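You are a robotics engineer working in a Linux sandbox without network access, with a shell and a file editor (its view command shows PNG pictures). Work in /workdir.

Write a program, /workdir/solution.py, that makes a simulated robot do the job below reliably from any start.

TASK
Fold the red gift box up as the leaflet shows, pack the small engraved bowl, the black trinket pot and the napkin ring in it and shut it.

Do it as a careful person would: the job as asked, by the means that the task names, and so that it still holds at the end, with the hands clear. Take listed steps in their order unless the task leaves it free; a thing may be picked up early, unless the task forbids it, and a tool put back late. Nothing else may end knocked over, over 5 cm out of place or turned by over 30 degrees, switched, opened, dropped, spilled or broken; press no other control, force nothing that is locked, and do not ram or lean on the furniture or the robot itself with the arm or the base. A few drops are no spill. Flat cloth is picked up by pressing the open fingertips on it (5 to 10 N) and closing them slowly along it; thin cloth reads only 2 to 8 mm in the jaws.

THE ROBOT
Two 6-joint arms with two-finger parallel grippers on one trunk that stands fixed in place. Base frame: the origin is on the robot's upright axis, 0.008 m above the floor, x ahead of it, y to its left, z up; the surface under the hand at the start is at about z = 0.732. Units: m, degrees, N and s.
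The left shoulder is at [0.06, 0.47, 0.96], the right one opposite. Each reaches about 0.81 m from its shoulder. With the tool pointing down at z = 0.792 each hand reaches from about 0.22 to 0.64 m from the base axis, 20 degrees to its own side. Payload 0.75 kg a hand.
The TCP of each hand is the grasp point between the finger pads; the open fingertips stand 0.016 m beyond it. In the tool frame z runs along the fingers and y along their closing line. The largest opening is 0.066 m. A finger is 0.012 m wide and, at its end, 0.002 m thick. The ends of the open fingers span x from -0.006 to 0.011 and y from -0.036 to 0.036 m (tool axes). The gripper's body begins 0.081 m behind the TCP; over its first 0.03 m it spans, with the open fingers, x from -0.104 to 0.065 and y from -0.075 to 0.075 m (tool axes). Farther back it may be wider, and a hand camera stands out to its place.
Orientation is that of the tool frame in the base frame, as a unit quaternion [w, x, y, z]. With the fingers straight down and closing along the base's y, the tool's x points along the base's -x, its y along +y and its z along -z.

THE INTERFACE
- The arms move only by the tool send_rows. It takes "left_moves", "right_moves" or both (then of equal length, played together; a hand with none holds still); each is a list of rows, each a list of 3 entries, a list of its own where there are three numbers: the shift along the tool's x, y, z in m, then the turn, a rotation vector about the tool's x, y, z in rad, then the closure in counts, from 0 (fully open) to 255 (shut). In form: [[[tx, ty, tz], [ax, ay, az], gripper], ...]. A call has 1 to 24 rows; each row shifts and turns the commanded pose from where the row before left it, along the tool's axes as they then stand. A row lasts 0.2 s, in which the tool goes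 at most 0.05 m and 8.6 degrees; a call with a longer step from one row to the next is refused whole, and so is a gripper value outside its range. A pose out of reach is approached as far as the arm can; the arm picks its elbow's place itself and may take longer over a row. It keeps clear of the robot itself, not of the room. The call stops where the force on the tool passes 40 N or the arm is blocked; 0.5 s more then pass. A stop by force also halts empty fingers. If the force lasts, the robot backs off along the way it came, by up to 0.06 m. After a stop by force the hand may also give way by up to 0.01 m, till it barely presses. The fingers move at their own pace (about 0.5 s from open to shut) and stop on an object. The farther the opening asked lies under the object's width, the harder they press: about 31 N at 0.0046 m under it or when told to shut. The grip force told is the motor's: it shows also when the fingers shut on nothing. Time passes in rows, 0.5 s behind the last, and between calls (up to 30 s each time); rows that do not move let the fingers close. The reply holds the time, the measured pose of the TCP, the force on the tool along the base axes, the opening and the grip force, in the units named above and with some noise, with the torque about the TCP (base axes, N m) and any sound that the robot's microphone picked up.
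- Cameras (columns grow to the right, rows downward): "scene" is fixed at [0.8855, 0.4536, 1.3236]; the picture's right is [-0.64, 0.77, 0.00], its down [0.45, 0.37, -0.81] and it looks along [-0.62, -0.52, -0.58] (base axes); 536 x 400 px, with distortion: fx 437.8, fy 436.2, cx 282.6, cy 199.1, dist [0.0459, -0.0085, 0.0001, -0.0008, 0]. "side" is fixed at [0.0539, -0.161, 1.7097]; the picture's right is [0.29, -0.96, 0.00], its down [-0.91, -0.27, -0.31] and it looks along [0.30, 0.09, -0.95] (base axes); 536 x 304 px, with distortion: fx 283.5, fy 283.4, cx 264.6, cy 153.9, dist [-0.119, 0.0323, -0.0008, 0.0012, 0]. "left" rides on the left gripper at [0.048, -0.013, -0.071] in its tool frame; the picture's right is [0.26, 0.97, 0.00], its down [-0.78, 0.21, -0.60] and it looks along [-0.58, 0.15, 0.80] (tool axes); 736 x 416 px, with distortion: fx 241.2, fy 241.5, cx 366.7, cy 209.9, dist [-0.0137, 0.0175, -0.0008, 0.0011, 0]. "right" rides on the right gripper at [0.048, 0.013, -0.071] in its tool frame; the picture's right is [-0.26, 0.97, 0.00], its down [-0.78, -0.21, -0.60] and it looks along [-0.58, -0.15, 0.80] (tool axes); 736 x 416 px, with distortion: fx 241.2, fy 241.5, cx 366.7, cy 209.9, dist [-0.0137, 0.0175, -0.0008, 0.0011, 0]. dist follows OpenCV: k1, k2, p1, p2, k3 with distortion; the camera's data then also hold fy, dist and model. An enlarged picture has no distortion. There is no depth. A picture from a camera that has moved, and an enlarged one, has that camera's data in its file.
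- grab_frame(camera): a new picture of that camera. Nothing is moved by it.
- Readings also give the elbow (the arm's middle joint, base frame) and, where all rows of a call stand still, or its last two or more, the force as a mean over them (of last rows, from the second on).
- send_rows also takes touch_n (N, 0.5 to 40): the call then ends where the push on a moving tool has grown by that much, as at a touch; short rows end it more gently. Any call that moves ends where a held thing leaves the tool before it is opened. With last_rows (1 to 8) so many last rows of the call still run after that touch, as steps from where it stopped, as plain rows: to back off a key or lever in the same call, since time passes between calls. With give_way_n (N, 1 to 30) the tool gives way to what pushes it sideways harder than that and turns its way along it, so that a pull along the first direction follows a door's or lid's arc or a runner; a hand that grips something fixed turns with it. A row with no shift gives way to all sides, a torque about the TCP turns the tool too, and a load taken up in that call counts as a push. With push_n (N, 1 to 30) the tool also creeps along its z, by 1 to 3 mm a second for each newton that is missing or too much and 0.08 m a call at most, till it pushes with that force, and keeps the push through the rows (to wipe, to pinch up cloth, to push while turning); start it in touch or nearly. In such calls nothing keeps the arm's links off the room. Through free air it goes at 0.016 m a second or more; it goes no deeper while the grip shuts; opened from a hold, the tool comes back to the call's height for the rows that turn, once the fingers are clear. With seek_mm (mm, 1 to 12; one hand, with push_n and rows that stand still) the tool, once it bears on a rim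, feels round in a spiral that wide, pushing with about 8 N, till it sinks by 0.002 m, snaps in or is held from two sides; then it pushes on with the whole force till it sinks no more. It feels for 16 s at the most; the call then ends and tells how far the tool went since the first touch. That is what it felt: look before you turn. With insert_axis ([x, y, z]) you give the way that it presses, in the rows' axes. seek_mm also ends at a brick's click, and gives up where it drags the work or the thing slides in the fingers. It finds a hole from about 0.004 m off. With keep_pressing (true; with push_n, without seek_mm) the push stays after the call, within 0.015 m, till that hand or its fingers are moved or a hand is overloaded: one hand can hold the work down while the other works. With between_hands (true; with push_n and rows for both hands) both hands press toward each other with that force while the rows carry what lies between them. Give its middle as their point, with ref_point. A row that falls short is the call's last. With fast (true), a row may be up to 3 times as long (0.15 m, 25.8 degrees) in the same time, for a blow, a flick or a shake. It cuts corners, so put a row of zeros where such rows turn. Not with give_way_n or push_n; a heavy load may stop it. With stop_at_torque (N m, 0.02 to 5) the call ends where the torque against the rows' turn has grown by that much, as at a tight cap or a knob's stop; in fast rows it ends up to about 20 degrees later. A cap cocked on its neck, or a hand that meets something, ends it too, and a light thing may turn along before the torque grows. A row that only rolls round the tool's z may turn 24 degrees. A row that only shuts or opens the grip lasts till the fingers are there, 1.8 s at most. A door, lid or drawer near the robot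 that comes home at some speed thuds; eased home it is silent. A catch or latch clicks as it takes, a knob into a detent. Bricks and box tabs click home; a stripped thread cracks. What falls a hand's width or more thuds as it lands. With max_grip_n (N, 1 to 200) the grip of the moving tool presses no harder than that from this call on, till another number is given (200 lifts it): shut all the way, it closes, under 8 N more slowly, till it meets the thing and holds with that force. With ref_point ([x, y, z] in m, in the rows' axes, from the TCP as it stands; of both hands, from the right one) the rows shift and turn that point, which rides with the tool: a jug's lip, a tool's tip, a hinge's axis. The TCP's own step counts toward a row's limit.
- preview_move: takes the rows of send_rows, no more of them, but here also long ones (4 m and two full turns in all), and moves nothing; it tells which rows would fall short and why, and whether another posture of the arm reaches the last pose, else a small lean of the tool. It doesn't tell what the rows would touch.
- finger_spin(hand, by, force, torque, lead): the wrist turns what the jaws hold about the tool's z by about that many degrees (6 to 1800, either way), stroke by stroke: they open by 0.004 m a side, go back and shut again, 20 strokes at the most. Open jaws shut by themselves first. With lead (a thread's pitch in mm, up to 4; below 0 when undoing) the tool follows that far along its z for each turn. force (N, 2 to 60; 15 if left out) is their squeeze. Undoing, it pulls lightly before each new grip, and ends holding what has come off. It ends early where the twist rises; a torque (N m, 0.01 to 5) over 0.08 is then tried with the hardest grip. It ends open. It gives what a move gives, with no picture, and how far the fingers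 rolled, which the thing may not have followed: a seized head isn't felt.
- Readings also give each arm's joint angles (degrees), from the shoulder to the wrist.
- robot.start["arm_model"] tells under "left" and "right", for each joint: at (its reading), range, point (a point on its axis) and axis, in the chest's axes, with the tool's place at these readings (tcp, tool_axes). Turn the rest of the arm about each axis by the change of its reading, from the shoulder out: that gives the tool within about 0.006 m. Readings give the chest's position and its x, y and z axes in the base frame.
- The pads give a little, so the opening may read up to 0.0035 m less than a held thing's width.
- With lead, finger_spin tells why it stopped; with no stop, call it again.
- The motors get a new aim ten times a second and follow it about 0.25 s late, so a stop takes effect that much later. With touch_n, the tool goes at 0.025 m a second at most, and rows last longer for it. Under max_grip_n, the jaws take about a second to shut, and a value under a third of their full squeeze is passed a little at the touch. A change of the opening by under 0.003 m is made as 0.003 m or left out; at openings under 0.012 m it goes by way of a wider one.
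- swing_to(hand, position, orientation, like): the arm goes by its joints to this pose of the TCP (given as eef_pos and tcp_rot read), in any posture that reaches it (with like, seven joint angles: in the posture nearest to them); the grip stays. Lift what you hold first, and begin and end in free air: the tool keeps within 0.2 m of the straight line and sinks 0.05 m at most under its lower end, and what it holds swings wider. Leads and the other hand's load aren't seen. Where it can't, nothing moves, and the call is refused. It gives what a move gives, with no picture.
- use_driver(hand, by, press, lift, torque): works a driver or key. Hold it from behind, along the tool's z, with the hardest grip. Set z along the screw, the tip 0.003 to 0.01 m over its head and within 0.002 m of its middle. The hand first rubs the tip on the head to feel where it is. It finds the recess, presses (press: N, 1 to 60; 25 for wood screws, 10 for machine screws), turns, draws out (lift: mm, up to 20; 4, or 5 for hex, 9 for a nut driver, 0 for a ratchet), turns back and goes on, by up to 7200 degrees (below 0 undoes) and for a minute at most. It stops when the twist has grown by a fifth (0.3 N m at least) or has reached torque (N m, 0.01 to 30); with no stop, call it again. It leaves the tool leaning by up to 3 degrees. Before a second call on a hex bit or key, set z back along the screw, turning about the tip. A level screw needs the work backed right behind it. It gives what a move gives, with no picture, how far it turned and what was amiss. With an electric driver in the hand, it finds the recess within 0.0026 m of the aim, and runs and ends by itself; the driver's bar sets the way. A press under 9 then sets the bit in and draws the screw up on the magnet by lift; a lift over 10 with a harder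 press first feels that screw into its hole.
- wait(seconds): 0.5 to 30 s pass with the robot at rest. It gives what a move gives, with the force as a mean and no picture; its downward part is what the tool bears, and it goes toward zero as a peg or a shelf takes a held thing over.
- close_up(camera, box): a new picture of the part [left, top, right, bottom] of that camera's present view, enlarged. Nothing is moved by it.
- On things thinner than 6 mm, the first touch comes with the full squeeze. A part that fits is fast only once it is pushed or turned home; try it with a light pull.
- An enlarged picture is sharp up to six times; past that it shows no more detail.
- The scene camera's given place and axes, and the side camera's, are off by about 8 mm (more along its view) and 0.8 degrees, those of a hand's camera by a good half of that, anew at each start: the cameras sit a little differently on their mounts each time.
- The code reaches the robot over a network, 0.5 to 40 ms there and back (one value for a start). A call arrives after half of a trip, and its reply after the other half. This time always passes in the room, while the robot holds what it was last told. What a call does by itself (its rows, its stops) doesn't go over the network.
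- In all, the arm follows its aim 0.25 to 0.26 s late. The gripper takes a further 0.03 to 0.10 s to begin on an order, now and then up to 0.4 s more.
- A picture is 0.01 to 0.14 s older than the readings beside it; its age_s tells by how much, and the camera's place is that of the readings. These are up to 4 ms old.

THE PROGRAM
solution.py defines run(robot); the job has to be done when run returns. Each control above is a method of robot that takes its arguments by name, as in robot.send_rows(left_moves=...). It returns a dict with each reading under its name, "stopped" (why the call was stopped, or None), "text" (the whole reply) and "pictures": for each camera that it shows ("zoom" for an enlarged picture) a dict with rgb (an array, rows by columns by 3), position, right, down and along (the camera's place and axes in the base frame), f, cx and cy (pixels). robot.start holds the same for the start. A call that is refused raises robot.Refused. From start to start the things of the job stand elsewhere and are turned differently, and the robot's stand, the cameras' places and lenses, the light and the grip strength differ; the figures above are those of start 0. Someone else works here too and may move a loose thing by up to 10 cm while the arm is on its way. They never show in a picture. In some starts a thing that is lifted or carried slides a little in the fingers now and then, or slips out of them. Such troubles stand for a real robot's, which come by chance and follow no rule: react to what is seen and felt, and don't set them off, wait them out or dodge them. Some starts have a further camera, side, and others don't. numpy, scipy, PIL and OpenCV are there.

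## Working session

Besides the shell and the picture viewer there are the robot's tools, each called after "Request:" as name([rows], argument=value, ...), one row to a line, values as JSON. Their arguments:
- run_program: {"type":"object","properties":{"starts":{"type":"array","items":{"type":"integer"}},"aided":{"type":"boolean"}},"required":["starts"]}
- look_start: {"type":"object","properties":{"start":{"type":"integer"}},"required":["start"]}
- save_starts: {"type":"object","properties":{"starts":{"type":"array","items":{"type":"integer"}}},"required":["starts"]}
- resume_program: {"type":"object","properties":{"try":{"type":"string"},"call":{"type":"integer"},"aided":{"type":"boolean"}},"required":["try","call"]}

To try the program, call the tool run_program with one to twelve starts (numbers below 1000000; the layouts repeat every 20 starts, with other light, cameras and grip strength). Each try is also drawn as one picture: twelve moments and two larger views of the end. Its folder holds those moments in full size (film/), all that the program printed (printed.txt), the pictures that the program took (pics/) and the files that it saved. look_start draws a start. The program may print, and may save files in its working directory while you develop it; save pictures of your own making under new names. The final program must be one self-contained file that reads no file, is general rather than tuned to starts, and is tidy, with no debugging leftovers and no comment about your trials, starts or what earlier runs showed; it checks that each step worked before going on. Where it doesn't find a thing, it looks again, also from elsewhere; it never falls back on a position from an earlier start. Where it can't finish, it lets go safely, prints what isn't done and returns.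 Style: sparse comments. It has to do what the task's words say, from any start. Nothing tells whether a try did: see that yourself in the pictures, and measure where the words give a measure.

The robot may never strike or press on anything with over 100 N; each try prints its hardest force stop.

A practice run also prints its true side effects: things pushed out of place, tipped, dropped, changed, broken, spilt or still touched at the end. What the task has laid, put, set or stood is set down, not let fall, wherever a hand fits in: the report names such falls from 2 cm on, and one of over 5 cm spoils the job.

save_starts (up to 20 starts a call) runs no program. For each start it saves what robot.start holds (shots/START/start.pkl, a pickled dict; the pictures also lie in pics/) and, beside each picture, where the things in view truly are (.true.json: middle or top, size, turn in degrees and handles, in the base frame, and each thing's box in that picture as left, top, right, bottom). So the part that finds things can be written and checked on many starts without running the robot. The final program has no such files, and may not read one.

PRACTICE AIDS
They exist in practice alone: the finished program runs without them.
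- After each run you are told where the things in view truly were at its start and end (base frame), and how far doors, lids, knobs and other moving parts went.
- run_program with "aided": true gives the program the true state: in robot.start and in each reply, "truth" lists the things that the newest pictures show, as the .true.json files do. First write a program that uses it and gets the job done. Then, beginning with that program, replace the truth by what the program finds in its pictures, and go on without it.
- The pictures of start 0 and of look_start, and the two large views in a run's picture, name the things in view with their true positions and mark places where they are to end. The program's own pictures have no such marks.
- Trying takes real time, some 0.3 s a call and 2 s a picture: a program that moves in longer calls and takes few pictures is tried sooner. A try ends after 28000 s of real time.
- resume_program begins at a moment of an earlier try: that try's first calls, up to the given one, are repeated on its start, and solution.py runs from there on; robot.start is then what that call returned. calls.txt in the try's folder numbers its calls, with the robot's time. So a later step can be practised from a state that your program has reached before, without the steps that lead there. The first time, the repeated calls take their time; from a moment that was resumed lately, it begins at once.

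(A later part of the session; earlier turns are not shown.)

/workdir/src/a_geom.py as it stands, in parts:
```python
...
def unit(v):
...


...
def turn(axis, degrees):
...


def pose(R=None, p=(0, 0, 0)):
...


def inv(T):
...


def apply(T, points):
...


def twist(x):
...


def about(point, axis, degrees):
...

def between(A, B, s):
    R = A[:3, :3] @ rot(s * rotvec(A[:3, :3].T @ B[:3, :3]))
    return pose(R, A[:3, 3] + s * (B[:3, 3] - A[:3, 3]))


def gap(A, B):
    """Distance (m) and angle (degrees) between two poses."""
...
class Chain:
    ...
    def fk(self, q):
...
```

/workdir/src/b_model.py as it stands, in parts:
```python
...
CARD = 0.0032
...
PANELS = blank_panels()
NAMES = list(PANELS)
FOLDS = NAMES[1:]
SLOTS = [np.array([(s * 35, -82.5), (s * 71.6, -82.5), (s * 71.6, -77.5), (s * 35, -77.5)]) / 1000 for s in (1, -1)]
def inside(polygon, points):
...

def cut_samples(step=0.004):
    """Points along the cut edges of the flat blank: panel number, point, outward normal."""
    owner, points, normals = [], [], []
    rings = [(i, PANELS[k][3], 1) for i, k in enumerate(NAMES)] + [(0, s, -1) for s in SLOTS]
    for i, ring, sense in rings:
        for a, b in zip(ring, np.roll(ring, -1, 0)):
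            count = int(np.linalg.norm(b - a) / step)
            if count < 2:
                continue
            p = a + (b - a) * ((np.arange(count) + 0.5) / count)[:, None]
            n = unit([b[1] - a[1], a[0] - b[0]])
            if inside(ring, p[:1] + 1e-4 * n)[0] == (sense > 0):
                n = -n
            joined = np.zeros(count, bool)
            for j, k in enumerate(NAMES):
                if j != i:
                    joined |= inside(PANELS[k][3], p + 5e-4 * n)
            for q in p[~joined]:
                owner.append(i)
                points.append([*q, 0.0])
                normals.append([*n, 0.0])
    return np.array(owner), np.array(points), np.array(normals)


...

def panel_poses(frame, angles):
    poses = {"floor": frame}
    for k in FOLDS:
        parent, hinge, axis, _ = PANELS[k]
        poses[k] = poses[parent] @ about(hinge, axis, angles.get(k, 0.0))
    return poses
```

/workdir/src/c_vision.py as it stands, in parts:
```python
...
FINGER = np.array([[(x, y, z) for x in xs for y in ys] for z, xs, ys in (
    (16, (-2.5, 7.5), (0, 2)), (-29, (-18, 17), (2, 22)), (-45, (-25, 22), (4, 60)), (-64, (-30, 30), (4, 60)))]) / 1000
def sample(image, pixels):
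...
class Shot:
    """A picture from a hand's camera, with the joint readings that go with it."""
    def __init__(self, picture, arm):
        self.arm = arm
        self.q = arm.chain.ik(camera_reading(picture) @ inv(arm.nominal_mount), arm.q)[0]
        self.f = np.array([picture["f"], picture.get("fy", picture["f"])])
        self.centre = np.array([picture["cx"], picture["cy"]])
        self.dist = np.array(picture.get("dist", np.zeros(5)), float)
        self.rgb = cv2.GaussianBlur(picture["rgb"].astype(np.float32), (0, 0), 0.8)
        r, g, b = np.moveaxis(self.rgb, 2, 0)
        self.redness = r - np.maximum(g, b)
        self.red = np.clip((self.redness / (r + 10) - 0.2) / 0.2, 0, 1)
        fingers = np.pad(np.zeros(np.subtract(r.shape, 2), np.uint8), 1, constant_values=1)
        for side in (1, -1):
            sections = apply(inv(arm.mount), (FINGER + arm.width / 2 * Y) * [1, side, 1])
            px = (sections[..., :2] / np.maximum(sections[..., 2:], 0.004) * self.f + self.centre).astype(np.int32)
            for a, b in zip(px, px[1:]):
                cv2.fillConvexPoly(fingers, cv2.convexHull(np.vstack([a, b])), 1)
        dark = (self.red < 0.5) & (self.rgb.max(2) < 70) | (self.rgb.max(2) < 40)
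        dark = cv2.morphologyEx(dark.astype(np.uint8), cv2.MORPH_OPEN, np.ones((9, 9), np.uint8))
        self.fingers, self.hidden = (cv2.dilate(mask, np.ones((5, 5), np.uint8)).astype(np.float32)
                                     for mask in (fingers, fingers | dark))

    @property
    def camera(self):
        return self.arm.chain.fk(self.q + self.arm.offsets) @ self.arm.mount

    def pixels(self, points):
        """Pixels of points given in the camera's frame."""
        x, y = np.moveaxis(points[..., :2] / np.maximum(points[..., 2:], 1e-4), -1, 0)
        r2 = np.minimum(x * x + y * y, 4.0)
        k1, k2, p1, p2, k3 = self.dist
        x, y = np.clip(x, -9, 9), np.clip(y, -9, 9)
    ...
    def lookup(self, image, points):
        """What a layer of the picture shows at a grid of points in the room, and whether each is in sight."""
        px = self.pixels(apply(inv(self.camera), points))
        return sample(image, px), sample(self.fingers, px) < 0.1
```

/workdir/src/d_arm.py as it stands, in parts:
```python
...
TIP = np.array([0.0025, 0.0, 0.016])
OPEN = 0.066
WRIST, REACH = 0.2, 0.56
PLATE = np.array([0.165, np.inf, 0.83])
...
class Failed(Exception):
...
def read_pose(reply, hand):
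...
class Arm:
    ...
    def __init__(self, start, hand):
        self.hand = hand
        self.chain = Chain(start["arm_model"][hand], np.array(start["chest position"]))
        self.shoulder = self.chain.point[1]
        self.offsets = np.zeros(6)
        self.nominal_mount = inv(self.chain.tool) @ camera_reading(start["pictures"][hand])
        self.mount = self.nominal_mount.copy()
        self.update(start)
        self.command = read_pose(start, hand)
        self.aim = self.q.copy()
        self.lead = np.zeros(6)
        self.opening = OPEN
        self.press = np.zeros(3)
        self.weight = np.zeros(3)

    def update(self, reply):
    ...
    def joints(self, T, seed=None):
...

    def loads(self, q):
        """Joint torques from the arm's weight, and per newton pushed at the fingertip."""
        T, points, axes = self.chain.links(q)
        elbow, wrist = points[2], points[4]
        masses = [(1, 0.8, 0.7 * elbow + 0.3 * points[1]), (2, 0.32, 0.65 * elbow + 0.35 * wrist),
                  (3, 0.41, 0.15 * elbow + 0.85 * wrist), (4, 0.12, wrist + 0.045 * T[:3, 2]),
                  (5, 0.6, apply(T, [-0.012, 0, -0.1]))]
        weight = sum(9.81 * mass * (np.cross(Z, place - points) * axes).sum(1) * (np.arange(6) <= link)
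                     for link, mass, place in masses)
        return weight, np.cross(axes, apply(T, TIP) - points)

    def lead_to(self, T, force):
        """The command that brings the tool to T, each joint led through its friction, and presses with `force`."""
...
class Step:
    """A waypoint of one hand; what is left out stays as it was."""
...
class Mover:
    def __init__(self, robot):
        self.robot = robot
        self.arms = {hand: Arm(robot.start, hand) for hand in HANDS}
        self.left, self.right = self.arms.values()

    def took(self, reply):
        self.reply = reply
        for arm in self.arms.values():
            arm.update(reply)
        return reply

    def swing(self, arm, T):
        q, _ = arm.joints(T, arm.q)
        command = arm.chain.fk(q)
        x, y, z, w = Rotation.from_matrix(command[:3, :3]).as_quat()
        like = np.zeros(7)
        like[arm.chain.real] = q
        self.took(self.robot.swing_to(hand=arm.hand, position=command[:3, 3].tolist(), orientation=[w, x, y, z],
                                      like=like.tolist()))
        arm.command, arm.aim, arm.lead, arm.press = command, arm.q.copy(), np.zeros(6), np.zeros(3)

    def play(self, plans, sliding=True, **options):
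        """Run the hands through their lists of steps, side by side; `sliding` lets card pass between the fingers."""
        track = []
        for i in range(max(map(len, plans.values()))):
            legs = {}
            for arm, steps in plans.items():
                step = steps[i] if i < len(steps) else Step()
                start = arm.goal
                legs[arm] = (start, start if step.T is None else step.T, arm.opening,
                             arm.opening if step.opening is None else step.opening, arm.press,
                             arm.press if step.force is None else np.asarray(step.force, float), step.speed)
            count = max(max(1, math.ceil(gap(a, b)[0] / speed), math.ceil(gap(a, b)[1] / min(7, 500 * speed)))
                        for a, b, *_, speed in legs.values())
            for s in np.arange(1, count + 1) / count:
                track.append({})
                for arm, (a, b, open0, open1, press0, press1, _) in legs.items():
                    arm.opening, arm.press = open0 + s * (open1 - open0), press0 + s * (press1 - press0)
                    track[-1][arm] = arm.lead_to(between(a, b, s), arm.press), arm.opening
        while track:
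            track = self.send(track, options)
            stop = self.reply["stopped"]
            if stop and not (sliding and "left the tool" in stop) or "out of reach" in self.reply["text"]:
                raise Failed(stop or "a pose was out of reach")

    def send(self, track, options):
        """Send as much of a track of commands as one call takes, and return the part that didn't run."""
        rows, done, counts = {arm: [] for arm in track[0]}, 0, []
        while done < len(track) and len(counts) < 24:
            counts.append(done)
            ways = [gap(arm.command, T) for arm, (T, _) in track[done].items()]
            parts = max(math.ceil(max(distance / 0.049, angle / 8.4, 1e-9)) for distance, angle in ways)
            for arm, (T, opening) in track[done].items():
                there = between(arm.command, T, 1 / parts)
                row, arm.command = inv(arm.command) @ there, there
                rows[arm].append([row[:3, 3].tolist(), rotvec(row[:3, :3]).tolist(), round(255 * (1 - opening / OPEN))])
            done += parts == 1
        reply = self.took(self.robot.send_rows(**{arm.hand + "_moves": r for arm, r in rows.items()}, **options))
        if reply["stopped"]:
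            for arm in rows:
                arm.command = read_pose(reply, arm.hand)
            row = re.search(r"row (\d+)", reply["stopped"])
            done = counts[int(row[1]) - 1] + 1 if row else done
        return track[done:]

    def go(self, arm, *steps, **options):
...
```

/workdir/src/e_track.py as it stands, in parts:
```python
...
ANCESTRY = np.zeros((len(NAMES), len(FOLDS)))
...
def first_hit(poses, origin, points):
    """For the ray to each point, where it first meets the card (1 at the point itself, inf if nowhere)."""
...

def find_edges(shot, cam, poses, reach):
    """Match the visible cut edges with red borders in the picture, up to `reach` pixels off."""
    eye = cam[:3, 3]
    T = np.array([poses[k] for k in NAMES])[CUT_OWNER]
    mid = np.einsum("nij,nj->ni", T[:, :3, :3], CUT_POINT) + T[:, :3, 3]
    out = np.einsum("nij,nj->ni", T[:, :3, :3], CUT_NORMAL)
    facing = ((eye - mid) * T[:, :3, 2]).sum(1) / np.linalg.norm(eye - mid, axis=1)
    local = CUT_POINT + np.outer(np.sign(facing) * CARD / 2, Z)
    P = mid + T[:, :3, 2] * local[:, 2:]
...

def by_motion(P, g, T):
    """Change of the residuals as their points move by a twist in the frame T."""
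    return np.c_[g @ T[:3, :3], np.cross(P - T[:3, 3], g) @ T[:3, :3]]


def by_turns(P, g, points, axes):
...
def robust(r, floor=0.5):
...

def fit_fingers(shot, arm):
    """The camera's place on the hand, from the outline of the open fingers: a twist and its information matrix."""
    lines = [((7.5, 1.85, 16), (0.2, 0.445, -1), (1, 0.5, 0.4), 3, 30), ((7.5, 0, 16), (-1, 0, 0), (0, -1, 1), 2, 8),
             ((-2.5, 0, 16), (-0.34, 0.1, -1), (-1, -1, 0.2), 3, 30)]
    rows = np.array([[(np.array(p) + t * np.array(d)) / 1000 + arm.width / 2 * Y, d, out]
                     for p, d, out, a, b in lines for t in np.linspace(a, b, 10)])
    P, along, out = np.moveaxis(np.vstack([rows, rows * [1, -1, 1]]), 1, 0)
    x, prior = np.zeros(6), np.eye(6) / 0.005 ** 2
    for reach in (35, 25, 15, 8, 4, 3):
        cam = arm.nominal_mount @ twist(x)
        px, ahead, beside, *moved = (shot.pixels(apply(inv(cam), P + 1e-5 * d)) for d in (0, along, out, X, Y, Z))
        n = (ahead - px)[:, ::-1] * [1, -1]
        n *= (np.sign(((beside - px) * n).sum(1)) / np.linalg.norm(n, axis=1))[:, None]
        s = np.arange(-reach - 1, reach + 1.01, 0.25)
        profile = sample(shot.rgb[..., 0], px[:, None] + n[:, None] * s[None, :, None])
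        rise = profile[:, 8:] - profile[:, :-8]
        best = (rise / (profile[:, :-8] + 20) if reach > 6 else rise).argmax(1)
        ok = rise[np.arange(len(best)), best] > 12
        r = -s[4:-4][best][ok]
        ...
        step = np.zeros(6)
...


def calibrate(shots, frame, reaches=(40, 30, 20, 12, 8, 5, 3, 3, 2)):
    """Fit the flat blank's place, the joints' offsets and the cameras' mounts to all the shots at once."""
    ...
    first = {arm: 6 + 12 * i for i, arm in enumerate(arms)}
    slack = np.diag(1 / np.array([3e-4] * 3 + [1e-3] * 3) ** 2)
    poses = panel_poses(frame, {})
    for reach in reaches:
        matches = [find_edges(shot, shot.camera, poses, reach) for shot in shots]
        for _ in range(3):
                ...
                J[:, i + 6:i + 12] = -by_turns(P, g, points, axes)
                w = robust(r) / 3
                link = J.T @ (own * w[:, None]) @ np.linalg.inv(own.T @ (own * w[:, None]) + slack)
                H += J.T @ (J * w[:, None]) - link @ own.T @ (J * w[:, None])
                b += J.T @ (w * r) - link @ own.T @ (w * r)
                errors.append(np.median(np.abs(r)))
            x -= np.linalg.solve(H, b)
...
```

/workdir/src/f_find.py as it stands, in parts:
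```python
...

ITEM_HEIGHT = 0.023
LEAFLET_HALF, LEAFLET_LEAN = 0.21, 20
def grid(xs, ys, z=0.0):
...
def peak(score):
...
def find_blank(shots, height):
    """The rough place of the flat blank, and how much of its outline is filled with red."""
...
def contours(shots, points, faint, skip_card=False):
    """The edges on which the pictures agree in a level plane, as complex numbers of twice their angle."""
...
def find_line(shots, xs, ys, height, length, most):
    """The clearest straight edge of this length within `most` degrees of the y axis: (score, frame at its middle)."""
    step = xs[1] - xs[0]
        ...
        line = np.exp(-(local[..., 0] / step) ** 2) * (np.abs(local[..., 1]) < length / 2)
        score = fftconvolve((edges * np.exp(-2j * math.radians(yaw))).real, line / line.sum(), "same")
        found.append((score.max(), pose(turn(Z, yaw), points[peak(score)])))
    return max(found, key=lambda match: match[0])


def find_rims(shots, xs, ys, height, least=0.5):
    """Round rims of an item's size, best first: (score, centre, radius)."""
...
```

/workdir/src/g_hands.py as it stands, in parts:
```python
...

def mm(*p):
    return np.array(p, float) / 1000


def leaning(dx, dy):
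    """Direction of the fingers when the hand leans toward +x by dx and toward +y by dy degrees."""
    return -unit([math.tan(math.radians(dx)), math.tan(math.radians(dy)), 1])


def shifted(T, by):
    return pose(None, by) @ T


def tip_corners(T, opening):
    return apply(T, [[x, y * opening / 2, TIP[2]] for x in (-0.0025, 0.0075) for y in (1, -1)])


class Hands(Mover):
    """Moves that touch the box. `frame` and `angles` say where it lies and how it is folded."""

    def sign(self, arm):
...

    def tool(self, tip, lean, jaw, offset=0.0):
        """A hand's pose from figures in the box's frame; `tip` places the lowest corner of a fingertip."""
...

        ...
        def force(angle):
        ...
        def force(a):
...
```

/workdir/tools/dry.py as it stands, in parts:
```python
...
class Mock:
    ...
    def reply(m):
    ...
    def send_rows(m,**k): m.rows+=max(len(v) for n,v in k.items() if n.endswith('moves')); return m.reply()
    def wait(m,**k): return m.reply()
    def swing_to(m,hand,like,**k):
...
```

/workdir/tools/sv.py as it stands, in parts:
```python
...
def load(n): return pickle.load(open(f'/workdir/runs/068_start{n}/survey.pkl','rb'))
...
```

```bash
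cd /workdir && python3 - <<'E'
p='src/b_model.py'; t=open(p).read()
a=t.index('def cut_samples'); b=t.index('def panel_poses')
t=t[:a]+'''def edge_samples(step=0.004):
    """Points along both faces' borders: panel number, point, outward normal, and whether the card is cut there."""
    samples = []
    for i, ring, sense in [(i, PANELS[k][3], 1) for i, k in enumerate(NAMES)] + [(0, s, -1) for s in SLOTS]:
        for a, b in zip(ring, np.roll(ring, -1, 0)):
            count = int(np.linalg.norm(b - a) / step)
            if count < 2:
                continue
            points = a + (b - a) * ((np.arange(count) + 0.5) / count)[:, None]
            out = unit([b[1] - a[1], a[0] - b[0]])
            if inside(ring, points[:1] + 1e-4 * out)[0] == (sense > 0):
                out = -out
            joined = np.any([inside(PANELS[k][3], points + 5e-4 * out) for k in NAMES if k != NAMES[i]], 0)
            samples += [(i, [*p, z], [*out, 0], not crease) for p, crease in zip(points, joined)
                        for z in (CARD / 2, -CARD / 2)]
    return map(np.array, zip(*samples))


EDGE_OWNER, EDGE_POINT, EDGE_NORMAL, EDGE_CUT = edge_samples()


'''+t[b:]+'''

def carried(poses, owners=EDGE_OWNER, points=EDGE_POINT):
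    """Where points of the flat blank are once their panels stand at these poses."""
    T = np.array([poses[k] for k in NAMES])[owners]
    return np.einsum("nij,nj->ni", T[:, :3, :3], points) + T[:, :3, 3]
'''
open(p,'w').write(t)

p='src/e_track.py'; t=open(p).read()
a=t.index('def find_edges'); b=t.index('def by_motion')
t=t[:a]+'''def red_borders(shot, poses, reach, chosen):
    """The edge samples that should show as borders of red, with their pixels and the way out of the red."""
    cam = shot.camera
    eye, to_cam = cam[:3, 3], inv(cam)
    P = carried(poses)
    index = np.flatnonzero(chosen & (sample(shot.hidden, shot.pixels(apply(to_cam, P))[None])[0] < 0.5))
    P, owners, local = P[index], EDGE_OWNER[index], EDGE_POINT[index]
    px, depth = shot.pixels(apply(to_cam, P)), apply(to_cam, P)[:, 2]
    out = carried(poses, owners, local + EDGE_NORMAL[index]) - P
    face = carried(poses, owners, local + np.sign(local * Z)) - P
    along, ray = np.cross(face, out), (eye - P) / np.linalg.norm(eye - P, axis=1)[:, None]
    rim = EDGE_CUT[index] & (CARD * (ray * out).sum(1) * shot.f[0] / depth > 1.5)
    away = np.cross(along, ray)
    away *= (np.sign((away * np.where(rim[:, None], -face, out)).sum(1)) * depth / shot.f[0]
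             / (np.linalg.norm(away, axis=1) + 1e-9))[:, None]
    beyond = max(2.0, 0.5 * reach) + rim[:, None] * CARD * shot.f[0] / depth[:, None]
    on, within, without = first_hit(poses, eye, np.vstack([P, P - 2 * away, P + beyond * away])).reshape(3, -1)
    ok = (rim | ((ray * face).sum(1) > 0.1)) & (on > 1 - 0.003 / depth) & np.isfinite(within)
    ok &= np.isinf(without) | rim & (reach <= 6)
    n = (shot.pixels(apply(to_cam, P + 1e-4 * along)) - px)[:, ::-1] * [1, -1]
    n *= (np.sign(((shot.pixels(apply(to_cam, P + away)) - px) * n).sum(1)) / np.linalg.norm(n, axis=1))[:, None]
    return index[ok], px[ok], n[ok]


def find_edges(shot, poses, reach, chosen=True):
    """Match them with borders in the picture up to `reach` pixels off: samples, pixels, normals, number sought."""
    index, px, n = red_borders(shot, poses, reach, chosen)
    if len(index) == 0:
        return index, px, n, 0
    s = np.arange(-reach - 1, reach + 1.01, 0.5)
    line = px[:, None] + n[:, None] * s[None, :, None]
    profile = sample(shot.redness, line)
    drop = profile[:, :-4] - profile[:, 4:]
    drop[sample(shot.hidden, line)[:, 2:-2] > 0.1] = 0
    best = np.argmax(drop * (1 - 0.3 * (s[2:-2] / reach) ** 2), 1)
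    i, k = np.arange(len(best)), np.clip(best, 1, drop.shape[1] - 2)
    a, b, c = drop[i, k - 1], drop[i, k], drop[i, k + 1]
    found = (b > 10) & (k == best) & (np.minimum(a, c) > 0)
    shift = s[2:-2][k] + 0.5 * np.clip(0.5 * (a - c) / (a - 2 * b + c - 1e-6), -1, 1)
    return index[found], (px + n * shift[:, None])[found], n[found], len(index)


def edge_residuals(shot, cam, poses, match):
    """Pixel distances of the matches, their points, and the gradient with respect to each point."""
    index, target, n, _ = match
    P, to_cam = carried(poses)[index], inv(cam)
    r, *moved = (((shot.pixels(apply(to_cam, P + 1e-5 * d)) - target) * n).sum(1) for d in (0, X, Y, Z))
    return r, P, (np.array(moved) - r).T / 1e-5


'''+t[b:]
t=t.replace('find_edges(shot, shot.camera, poses, reach)','find_edges(shot, poses, reach)')
old=t[t.index('                w = robust(r) / 3\n'):t.index('                errors.append(np.median')]
t=t.replace(old,'                H, b = add_shot(H, b, J, own, r, 3e-4)\n').replace('    slack = np.diag(1 / np.array([3e-4] * 3 + [1e-3] * 3) ** 2)\n','')
t=t.replace('def fit_fingers','''def add_shot(H, b, J, own, r, slack):
    """Add one picture to the normal equations; its camera, with Jacobian `own`, may be off by about `slack`."""
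    w = robust(r)[:, None] / 3
    link = J.T @ (own * w) @ np.linalg.inv(own.T @ (own * w) + np.diag([1, 1, 1, 0.1, 0.1, 0.1]) / slack ** 2)
    weighted = (J.T - link @ own.T) * w.T
    return H + weighted @ J, b + weighted @ r


def fit_fingers''')
t+='''

def track(shots, frame, angles, doubts, reaches):
    """Fit the box's place and, within their `doubts`, its folds; also gives the share of its edges that were found."""
    spread = np.array([0.02, 0.02, 1e-5, 1e-5, 1e-5, 0.1] + [doubts.get(k, 0.01) for k in FOLDS])
    x = np.zeros(len(spread))

    def state():
        return frame @ twist(x[:6]), {k: angles[k] + change for k, change in zip(FOLDS, x[6:])}

    for reach in reaches:
        matches = [find_edges(shot, panel_poses(*state()), reach) for shot in shots]
        for _ in range(3):
            poses = panel_poses(*state())
            hinges = np.array([apply(poses[k], PANELS[k][1]) for k in FOLDS])
            axes = np.array([poses[k][:3, :3] @ PANELS[k][2] for k in FOLDS])
            H, b = np.diag(1 / spread ** 2), x / spread ** 2
            for shot, match in zip(shots, matches):
                if len(match[0]) >= 10:
                    r, P, g = edge_residuals(shot, shot.camera, poses, match)
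                    J = np.c_[by_motion(P, g, poses["floor"]), by_turns(P, g, hinges, axes) * ANCESTRY[EDGE_OWNER[match[0]]]]
                    H, b = add_shot(H, b, J, -by_motion(P, g, shot.camera), r, 5e-4)
            x -= np.linalg.solve(H, b)
    return *state(), sum(len(match[0]) for match in matches) / (10 + sum(match[3] for match in matches))


def search_fold(shots, frame, angles, name):
    """The angle, to some degrees, at which most of a flap's cut edges are found."""
    chosen = (EDGE_OWNER == NAMES.index(name)) & EDGE_CUT
    candidates = np.arange(-20 if "ear" in name else 0, 126, 4)
    scores = []
    for angle in candidates:
        poses = panel_poses(frame, {**angles, name: angle})
        matches = [find_edges(shot, poses, 3, chosen) for shot in shots]
        scores.append(sum(len(match[0]) - 0.5 * match[3] for match in matches))
    return float(candidates[np.argmax(np.convolve(np.pad(scores, 1, "edge"), [1, 2, 1], "valid"))])
'''
open(p,'w').write(t)

p='src/f_find.py'; t=open(p).read()
t=t.replace('''line / line.sum(), "same")
        found''','''line / line.sum(), "same")
        score -= np.abs(points[..., 0] - 0.4)
        found''').replace('The clearest straight edge of this length within `most` degrees of the y axis: (score, frame at its middle).','A frame at the middle of the clearest straight edge near the work, within `most` degrees of the y axis.')
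t=t.replace('''points[peak(score)])))
    return max(found, key=lambda match: match[0])''','''points[peak(score)])))
    return max(found, key=lambda match: match[0])[1]''').replace('ITEM_HEIGHT = 0.023','RIM_HEIGHT = 0.022')
open(p,'w').write(t)

p='src/d_arm.py'; t=open(p).read()
a=t.index('def tool('); 
t=t[:a]+'''def mm(*p):
    return np.array(p, float) / 1000


def leaning(dx, dy):
    """Direction of the fingers when the hand leans toward +x by dx and toward +y by dy degrees."""
    return -unit([math.tan(math.radians(dx)), math.tan(math.radians(dy)), 1])


def lowest(T, opening):
    """Height of the lowest corner of the fingertips."""
    return apply(T, [TIP + [x, y * opening / 2, 0] for x in (-0.005, 0.005) for y in (1, -1)])[:, 2].min()


'''+t[a:]
t=t.replace('''        self.hand = hand
''','''        self.hand, self.side = hand, 1 if hand == "left" else -1
''').replace('''        self.command = read_pose(start, hand)
        self.aim = self.q.copy()
        self.lead = np.zeros(6)
        self.opening = OPEN
        self.press = np.zeros(3)
        self.weight = np.zeros(3)
''','''        self.command, self.adrift = read_pose(start, hand), True
        self.opening = OPEN
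        self.relax()

    def relax(self):
        """Aim at where the hand is, with no force."""
        self.aim, self.lead, self.press, self.weight = self.q.copy(), np.zeros(6), np.zeros(3), np.zeros(3)
''').replace('''    def loads(self, q):''','''    def stretch(self, T):
        return np.linalg.norm(apply(T, -WRIST * Z) - self.shoulder)

    def posture(self, T):
        """The joints for T with the wrist bent down and rolled least from where it is, or None."""
        way = T[:3, 3] - self.shoulder
        waist = self.aim[0] + self.chain.axis[0, 2] * bearing(way, apply(self.goal, -WRIST * Z) - self.shoulder)
        ends = [self.joints(T, np.r_[waist, self.aim[1:3], 0, 70, roll]) for roll in (-120, 0, 120)]
        ends = [q for q, ok in ends if ok and q[4] > 10 and abs(q[5]) < 172]
        return min(ends, key=lambda q: abs(q[5] - self.aim[5]), default=None)

    def loads(self, q):''')
a=t.index('    def swing('); b=t.index('    def send(')
t=t[:a]+'''    def swing(self, arm, T):
        """Go by the joints, after which the commanded pose is known again."""
        q, _ = arm.joints(T, arm.q)
        command = arm.chain.fk(q)
        x, y, z, w = Rotation.from_matrix(command[:3, :3]).as_quat()
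        like = np.zeros(7)
        like[arm.chain.real] = q
        self.took(self.robot.swing_to(hand=arm.hand, position=command[:3, 3].tolist(), orientation=[w, x, y, z],
                                      like=like.tolist()))
        arm.command, arm.adrift = command, False
        arm.relax()

    def play(self, plans, carrying=False):
        """Run the hands through their lists of steps, side by side."""
        try:
            track = list(self.commands(plans))
            while track:
                track = self.send(track)
                stop = self.reply["stopped"]
                if stop and (carrying or "left the tool" not in stop) or "out of reach" in self.reply["text"]:
                    raise Failed(stop or "a pose was out of reach")
        except Failed:
            for arm in plans:
                arm.relax()
            raise

    def commands(self, plans):
        for i in range(max(map(len, plans.values()))):
            legs = {}
            for arm, steps in plans.items():
                step = steps[i] if i < len(steps) else Step()
                start = arm.goal
                legs[arm] = (start, start if step.T is None else step.T, arm.opening,
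                             arm.opening if step.opening is None else step.opening, arm.press,
                             arm.press if step.force is None else np.asarray(step.force, float), step.speed)
            count = max(max(1, math.ceil(gap(a, b)[0] / speed), math.ceil(gap(a, b)[1] / min(7, 500 * speed)))
                        for a, b, *_, speed in legs.values())
            for s in np.arange(1, count + 1) / count:
                row = {}
                for arm, (a, b, open0, open1, press0, press1, _) in legs.items():
                    arm.opening, arm.press = open0 + s * (open1 - open0), press0 + s * (press1 - press0)
                    row[arm] = arm.lead_to(between(a, b, s), arm.press), arm.opening
                yield row

'''+t[b:]
t=t.replace('def send(self, track, options)','def send(self, track)').replace('rows.items()}, **options))','rows.items()}))')
t=t.replace('''        if reply["stopped"]:
            for arm in rows:
                arm.command = read_pose(reply, arm.hand)
            row = re.search(r"row (\\d+)", reply["stopped"])''','''        if reply["stopped"] or "out of reach" in reply["text"]:
            for arm in rows:
                arm.command, arm.adrift = read_pose(reply, arm.hand), True
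            row = re.search(r"row (\\d+)", reply["stopped"] or "")''')
a=t.index('    def go(')
t=t[:a]+'''    def go(self, arm, *steps, carrying=False):
        self.play({arm: [s if isinstance(s, Step) else Step(s) for s in steps]}, carrying)

    def grip(self, arm, opening, most=200):
        row = [[0, 0, 0], [0, 0, 0], round(255 * (1 - opening / OPEN))]
        self.took(self.robot.send_rows(**{arm.hand + "_moves": [row] * 2}, max_grip_n=most))
        arm.opening = opening

    def rest(self, seconds):
        self.took(self.robot.wait(seconds=seconds))

    def shot(self, arm):
        return Shot(self.robot.grab_frame(camera=arm.hand)["pictures"][arm.hand], arm)
'''
t=t.replace('''        self.left, self.right = self.arms.values()

    def took(self, reply):
        self.reply = reply
''','''        self.left, self.right = self.arms.values()
        self.clicks = 0

    def other(self, arm):
        return self.right if arm is self.left else self.left

    def took(self, reply):
        self.reply = reply
        self.clicks += reply["text"].count("click")
''')
open(p,'w').write(t)
p='src/a_geom.py'; t=open(p).read()
t=t.replace('def between(','''def shifted(T, by):
    return pose(None, by) @ T


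def bearing(v, zero=X):
    """Degrees from `zero` round to v, seen from above."""
    return math.degrees(math.atan2(np.cross(zero, v)[2], zero[:2] @ v[:2]))


def between(''')
open(p,'w').write(t)
E
mv src/g_hands.py old/g_hands.py
cat > src/g_eyes.py <<'E'
from f_find import *  # BUILD-DROP


def lattice(xs, ys, zs, step=10):
    axes = [np.linspace(a, b, 2 + int((b - a) / step)) for a, b in (xs, ys, zs)]
    return np.stack(np.meshgrid(*axes), -1).reshape(-1, 3) / 1000


HAND_BODY = np.vstack([lattice((-28, 28), (-77, 77), (-98, -66), 20), lattice((38, 65), (-23, 23), (-90, -62), 20),
                       lattice((-110, -60), (-23, 23), (-135, -85), 20)])
FINGER_BODY = np.vstack([lattice((-2.5 - 0.34 * d, 7.5 + 0.2 * d), (0, 2 + 0.445 * d), (16 - back, 16 - back))
                         for back in range(0, 81, 6) for d in [min(back, 45)]])
NOMINAL_TABLE = 0.74

# Views of the table: fingertip x, y and height, lean toward x and y, and the way that the camera looks.
WIDE_VIEWS = {"left": [(0.27, 0.38, 0.23, 0, 0, 0), (0.27, 0.22, 0.23, 22, 0, 0), (0.29, 0.1, 0.23, 0, 8, 0),
                       (0.33, 0.12, 0.19, 0, 15, 90), (0.34, 0.38, 0.2, 0, 0, -80)],
              "right": [(0.28, -0.28, 0.23, 10, 0, 0), (0.42, -0.25, 0.23, 0, 0, 0), (0.36, -0.06, 0.23, 0, -10, 0),
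                        (0.33, 0.02, 0.17, 0, -25, -90), (0.27, -0.02, 0.21, 15, -20, 20),
                        (0.33, -0.08, 0.2, 0, -5, 90)]}


def hand_points(T, opening):
    finger = FINGER_BODY + opening / 2 * Y
    return apply(T, np.vstack([HAND_BODY, finger, finger * [1, -1, 1]]))


class Eyes(Mover):
    """Free moves and what is known of the room. `frame` and `angles` say where the box lies and how it is folded."""

    def __init__(self, robot):
        super().__init__(robot)
        self.frame = pose(None, NOMINAL_TABLE * Z)
        self.angles = dict.fromkeys(FOLDS, 0.0)
        self.doubts = {}

    @property
    def table(self):
        return self.frame[2, 3] - CARD / 2

    def route(self, arm, T, opening=None, clear=0.09):
        """Steps that rise to `clear` above the table, cross over, and come down on T."""
        def raised(P):
            return shifted(P, Z * max(0.0, self.table + clear - lowest(P, max(arm.opening, opening or 0))))

        a, b = raised(arm.goal), raised(T)
        first, last = arm.joints(a)[0], arm.posture(b)
        if last is None:
            raise Failed(f"the {arm.hand} arm can't reach {np.round(T[:3, 3], 3)}")
        count = math.ceil(max(gap(a, b)[0] / 0.04, np.abs(last - first).max() / 6, 1))
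        steps = [Step(a, speed=0.03, force=np.zeros(3))]
        for s in np.arange(1, count + 1) / count:
            R = arm.chain.fk(first + s * (last - first) + arm.offsets)[:3, :3]
            wrist = (1 - s) * apply(a, -WRIST * Z) + s * apply(b, -WRIST * Z)
            steps.append(Step(raised(pose(R, wrist + WRIST * R[:, 2])), opening, speed=0.045))
        return steps + [Step(T, speed=0.02), Step()]

    def travel(self, arm, T, opening=None, clear=0.09):
        self.go(arm, *self.route(arm, T, opening, clear))

    def park(self, arm):
        home = tool([0.3, 0.36 * arm.side, self.table + 0.22], -Z, -arm.side * X)
        if gap(arm.goal, home)[0] > 0.02:
            self.travel(arm, home, clear=0.15)
        if arm.adrift:
            self.swing(arm, home)

    def view(self, arm, x, y, height, lean_x, lean_y, heading):
        """A picture from this place; the hand leans back toward its shoulder where it has to."""
        tip = np.array([x, y, self.table + height])
        T = tool(tip, leaning(lean_x, lean_y), turn(Z, heading) @ Y)
        hinge = unit(np.cross(Z, arm.shoulder - tip))
        T = next((P for lean in range(0, 60, 3) if arm.stretch(P := about(tip, hinge, lean) @ T) < REACH), T)
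        self.go(arm, *self.route(arm, T, OPEN, min(height - 0.015, 0.14)), Step())
        if arm.adrift:
            self.swing(arm, T)
        return self.shot(arm)

    def views(self, plan):
        shots = []
        for hand, places in plan.items():
            self.park(self.other(self.arms[hand]))
            shots += [self.view(self.arms[hand], *place) for place in places]
        return shots

    def survey(self):
        """Find the blank, the leaflet and the table's edge, and calibrate the arms roughly on the blank."""
        for arm in self.arms.values():
            self.swing(arm, tool([0.3, 0.33 * arm.side, NOMINAL_TABLE + 0.23], -Z, Y - arm.side * X))
        shots = self.views(WIDE_VIEWS)
        for arm in self.arms.values():
            arm.seen_mount = fit_fingers([shot for shot in shots if shot.arm is arm])
            arm.mount = arm.nominal_mount @ twist(arm.seen_mount[0])
        frame, filled = find_blank(shots, NOMINAL_TABLE)
        frame, errors = calibrate(shots, frame)
        if filled < 0.25 or np.median(errors) > 1:
            for arm in self.arms.values():
                arm.offsets = np.zeros(6)
            raise Failed("the flat box wasn't found")
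        self.frame = frame
        self.edge = find_line(shots, np.arange(0.17, 0.36, 0.002), np.arange(-0.7, 0.7, 0.002), self.table, 0.7, 15)
        self.leaflet = find_line(shots, np.arange(0.42, 0.8, 0.002), np.arange(-0.2, 0.6, 0.002), self.table,
                                 2 * LEAFLET_HALF, 35)

    def refine(self):
        """Calibrate closely, around the blank at the place of work."""
        x, y, _ = self.frame[:3, 3]
        plan = {hand: [(min(x - 0.03, 0.36), y + arm.side * out, height, -lean / 2, arm.side * lean, arm.side * heading)
                       for heading, lean, out, height in ((-90, 18, 0.16, 0.19), (-30, 13, 0.06, 0.19), (20, 13, 0.1, 0.15),
                                                          (90, 15, 0.02, 0.15), (90, 32, 0.1, 0.11), (70, 0, 0.12, 0.12))]
                for hand, arm in self.arms.items()}
        self.frame, _ = calibrate(self.views(plan), self.frame)

    def leaflet_gap(self, points):
        x, y, z = apply(inv(self.leaflet), points).T
        return np.maximum(z * math.tan(math.radians(LEAFLET_LEAN)) - x, np.abs(y) - LEAFLET_HALF).min()

    def room(self, points):
        """How far these points keep from the leaflet and the robot's plate."""
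        return min(self.leaflet_gap(points), (points - PLATE).max(1).min())

    def look(self, arm, y, height=0.15):
        """A picture from straight above the box's middle line at `y`."""
        x, y, _ = apply(self.frame, y * Y)
        return self.view(arm, np.clip(x, 0.28, 0.4), y + 0.02 * arm.side, height, 0, 17 * arm.side, 90 * arm.side)

    def see(self, shots, *folded):
        """Update the box's place from these pictures, and measure the flaps that were just folded."""
        frame, angles, _ = track(shots, self.frame, self.angles, {}, (30, 20, 12, 7, 4))
        for name in folded:
            angles[name] = search_fold(shots, frame, angles, name)
            self.doubts[name] = 3
        frame, angles, found = track(shots, frame, angles, self.doubts, (6, 4, 3, 2))
        self.found = found
        if found < 0.4:
            raise Failed("the box isn't where it was")
        self.frame, self.angles = frame, angles
E
cat > src/h_items.py <<'E'
from g_eyes import *  # BUILD-DROP


class Porter(Eyes):
    """Finds the three things and carries them with the right hand. `items` holds the middles of their rims."""

    items = ()

    def find_items(self):
        self.table_shots = self.views({"right": WIDE_VIEWS["right"][:3]})
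        rims = find_rims(self.table_shots, np.arange(0.17, 0.72, 0.002), np.arange(-0.56, 0.2, 0.002),
                         self.table + RIM_HEIGHT)
        self.items = [centre for _, centre, _ in rims if self.leaflet_gap([centre]) > 0][:3]

    def rim_near(self, shot, centre, span):
        xs, ys = (np.arange(v - span - 0.035, v + span + 0.035, 0.001) for v in centre[:2])
        rims = [(np.linalg.norm(c - centre), c, radius) for _, c, radius in find_rims([shot], xs, ys, centre[2], 0.42)]
        distance, centre, radius = min(rims, key=lambda rim: rim[0], default=(np.inf, None, None))
        if distance > span:
            raise Failed("a thing isn't where it was")
        return centre, radius

    def comfort(self, T, opening, others):
        """How well a pose of the right hand keeps from everything around and within its reach."""
        arm, points = self.right, hand_points(T, opening)
        gaps = [self.room(points) - 0.01, REACH + 0.01 - arm.stretch(T), self.card.query(points, 1, 0, 2, 0.02)[0].min()]
        gaps += [np.maximum(np.linalg.norm((points - c)[:, :2], axis=1) - 0.03, points[:, 2] - c[2]).min() for c in others]
        return sum(min(0.0, gap - 0.012) for gap in gaps)

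    def best_pose(self, choices, opening, others):
        """Of (cost, pose) pairs, the most comfortable pose that the arm can take."""
        poses = panel_poses(self.frame, self.angles)
        walls = np.vstack([apply(poses[k], FACES[k]) for k in NAMES])
        self.card = cKDTree(np.vstack([walls[walls[:, 2] > self.table + 0.008], np.zeros(3)]))
        for _, T in sorted(choices, key=lambda choice: choice[0] - self.comfort(choice[1], opening, others)):
            q = self.right.posture(T)
            if q is not None and abs(q[5]) < 150:
                return T
        raise Failed("a thing is out of reach")

    def pick(self, centre):
        """Take a thing, the bowl by its wall; gives the hand's pose from the thing's foot, and the opening that frees it."""
        arm, others = self.right, [c for c in self.items if c is not centre]
        out = unit((centre - arm.shoulder) * [1, 1, 0])
        shot = self.view(arm, *(centre - 0.01 * out)[:2], 0.1, 0, 0, bearing(out))
        centre, radius = self.rim_near(shot, centre, 0.03)
        ring = np.array([[centre + s * radius * turn(Z, a) @ X for a in range(0, 360, 15)] for s in (0.55, 0.7)])
        colour = shot.lookup(shot.rgb, ring)[0]
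        bowl = radius > 0.023 and np.median(colour[..., 2] / (colour[..., 0] + 1)) < 0.52
        choices = []
        for angle in range(0, 360, 15):
            way = turn(Z, angle) @ X
            for lean in (22, 30, 38) if bowl else (0, 10, 18, 26, 34, 42):
                along = turn(np.cross(Z, way), lean) @ -Z
                tip = centre + radius * way + 0.012 * along if bowl else centre - 0.006 * Z - 0.01 * along / along[2]
                for jaw in np.outer([1, -1], way if bowl else np.cross(Z, way)):
                    T = tool(tip, along, jaw)
                    choices.append((lean / 10000 + 0.001 * T[:3, 0] @ out, T))
        opening = 0.024 if bowl else OPEN
        grasp = self.best_pose(choices, opening, others)
        self.go(arm, *self.route(arm, grasp @ pose(None, -0.05 * Z), opening, 0.07), Step())
        self.rim_near(self.shot(arm), centre, 0.01)
        self.go(arm, Step(grasp, speed=0.01), Step())
        self.grip(arm, 0.0)
        if (arm.width > 0.012) if bowl else (arm.width < 0.03):
            raise Failed("the fingers missed a thing")
        return shifted(arm.pose, RIM_HEIGHT * Z - centre), min(OPEN, arm.width + 0.016)

    def put(self, held, opening, foot, clear, others):
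        arm = self.right
        T = self.best_pose([(abs(angle) / 1e5, pose(turn(Z, angle), foot) @ held) for angle in range(-180, 180, 15)],
                           opening, others)
        clear += lowest(held, 0.0)
        self.go(arm, Step(shifted(arm.goal, 0.02 * Z), speed=0.007), *self.route(arm, shifted(T, 0.012 * Z), clear=clear),
                Step(T, speed=0.004), Step(force=-2 * Z), Step(), carrying=True)
        self.go(arm, Step(arm.pose, force=np.zeros(3)), carrying=True)
        self.grip(arm, opening)
        self.go(arm, Step(arm.goal @ pose(None, -0.03 * Z), speed=0.008))

    def parking_place(self, centre, others):
        """A spot of bare table beyond the reach of the folding."""
        points = grid(np.arange(0.24, 0.62, 0.002), np.arange(-0.52, -0.26, 0.002), self.table)
        busy = cv2.blur(np.abs(contours(self.table_shots, points, 0.1)) ** 2, (35, 35))
        x, y, _ = np.moveaxis(points, 2, 0)
        cost = 5 * busy + np.abs(y + 0.37) + 0.1 * np.abs(x - centre[0]) + (x < 0.33) + (x > 0.55) + (y > -0.335) + (y < -0.47)
        for other in others:
            cost += np.linalg.norm((points - other)[..., :2], axis=2) < 0.095
        return points[peak(-cost)]

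    def clear_table(self):
        """Set the things that lie where the folding is done to one side."""
        self.find_items()
        if len(self.items) < 3:
            raise Failed("not all three things were found")
        in_the_way = [i for i in np.argsort([c[1] for c in self.items]) if self.items[i][1] > -0.315]
        for i in in_the_way:
            others = self.items[:i] + self.items[i + 1:]
            foot = self.parking_place(self.items[i], others)
            self.put(*self.pick(self.items[i]), foot, 0.035, others)
            self.items[i] = foot + RIM_HEIGHT * Z
        return not in_the_way
E
cat >> src/b_model.py <<'E'
E
python3 - <<'E'
p='/workdir/src/b_model.py'; t=open(p).read()
t=t.replace('''EDGE_OWNER, EDGE_POINT, EDGE_NORMAL, EDGE_CUT = edge_samples()
''','''def face_samples(outline, step=0.005):
    points = np.mgrid[tuple(slice(a + 1e-4, b, step) for a, b in zip(outline.min(0), outline.max(0)))].reshape(2, -1).T
    return np.pad(points[inside(outline, points)], ((0, 0), (0, 1)))


EDGE_OWNER, EDGE_POINT, EDGE_NORMAL, EDGE_CUT = edge_samples()
FACES = {k: face_samples(PANELS[k][3]) for k in NAMES}
''')
open(p,'w').write(t)
p='/workdir/src/e_track.py'; t=open(p).read()
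t=t.replace('''def fit_fingers(shot, arm):
    """The camera's place on the hand, from the outline of the open fingers: a twist and its information matrix."""
''','''def fit_fingers(shots):
    """The camera's place on the hand, from the outline of the open fingers: a twist and its information matrix."""
    shot, arm = shots[0], shots[0].arm
    image = np.mean([shot.rgb[..., 0] for shot in shots], 0)
''').replace('sample(shot.rgb[..., 0], px','sample(image, px')
open(p,'w').write(t)
p='/workdir/src/c_vision.py'; t=open(p).read()
a=t.index('        fingers = np.pad'); b=t.index('    @property\n    def camera')
t=t[:a]+'''        self.width = arm.width

    @functools.cached_property
    def fingers(self):
        """Mask of the hand's own fingers and the picture's margin."""
        mask = np.pad(np.zeros(np.subtract(self.red.shape, 2), np.float32), 1, constant_values=1)
        for side in (1, -1):
            sections = apply(inv(self.arm.mount), (FINGER + self.width / 2 * Y) * [1, side, 1])
            px = (sections[..., :2] / np.maximum(sections[..., 2:], 0.004) * self.f + self.centre).astype(np.int32)
            for a, b in zip(px, px[1:]):
                cv2.fillConvexPoly(mask, cv2.convexHull(np.vstack([a, b])), 1)
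        return cv2.dilate(mask, np.ones((5, 5)))

    @functools.cached_property
    def hidden(self):
        """The same with the other dark parts of the robot."""
        dark = (self.red < 0.5) & (self.rgb.max(2) < 70) | (self.rgb.max(2) < 40)
        dark = cv2.morphologyEx(dark.astype(np.float32), cv2.MORPH_OPEN, np.ones((9, 9)))
        return np.maximum(self.fingers, cv2.dilate(dark, np.ones((5, 5))))

'''+t[b:]
open(p,'w').write(t)
p='/workdir/src/a_geom.py'; t=open(p).read(); open(p,'w').write('import functools\n'+t)
E
python3 -c "
import pickle
d=pickle.load(open('/workdir/shots/0/start.pkl','rb')); print(d['arm_model']['right']['axis'],d['arm_model']['right']['range'])"; grep -h -B1 -A1 "heard" runs/056*/printed.txt | tail -5 | cut -c1-200; python3 --version
```

```text
[[0.0, 0.0, 1.0], [-0.343, 0.9393, 0.0], [0.0, 0.0, 0.0], [-0.343, 0.9393, 0.0], [0.9369, 0.3421, -0.0717], [-0.3429, 0.9394, 0.0019], [-0.0082, -0.0009, -1.0]] [[-175.0, 175.0], [-104.0, 70.0], [0.0, 0.0], [2.0, 178.0], [-175.0, 175.0], [-105.0, 126.0], [-175.0, 175.0]]
press5  l tip[-56.4 -82.8 55.9] err[-1.4 2.8 -1.7] F[ 5 -11 -28]8 w0 | I=105 T=76 fS=89 nS=89
SOUND heard: click, click
press12  l tip[-57.1 -80.6 54.6] err[-2.1 4.9 -3.1] F[ 4 -11 -30]13 w0 | I=99 T=81
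Python 3.13.15
```

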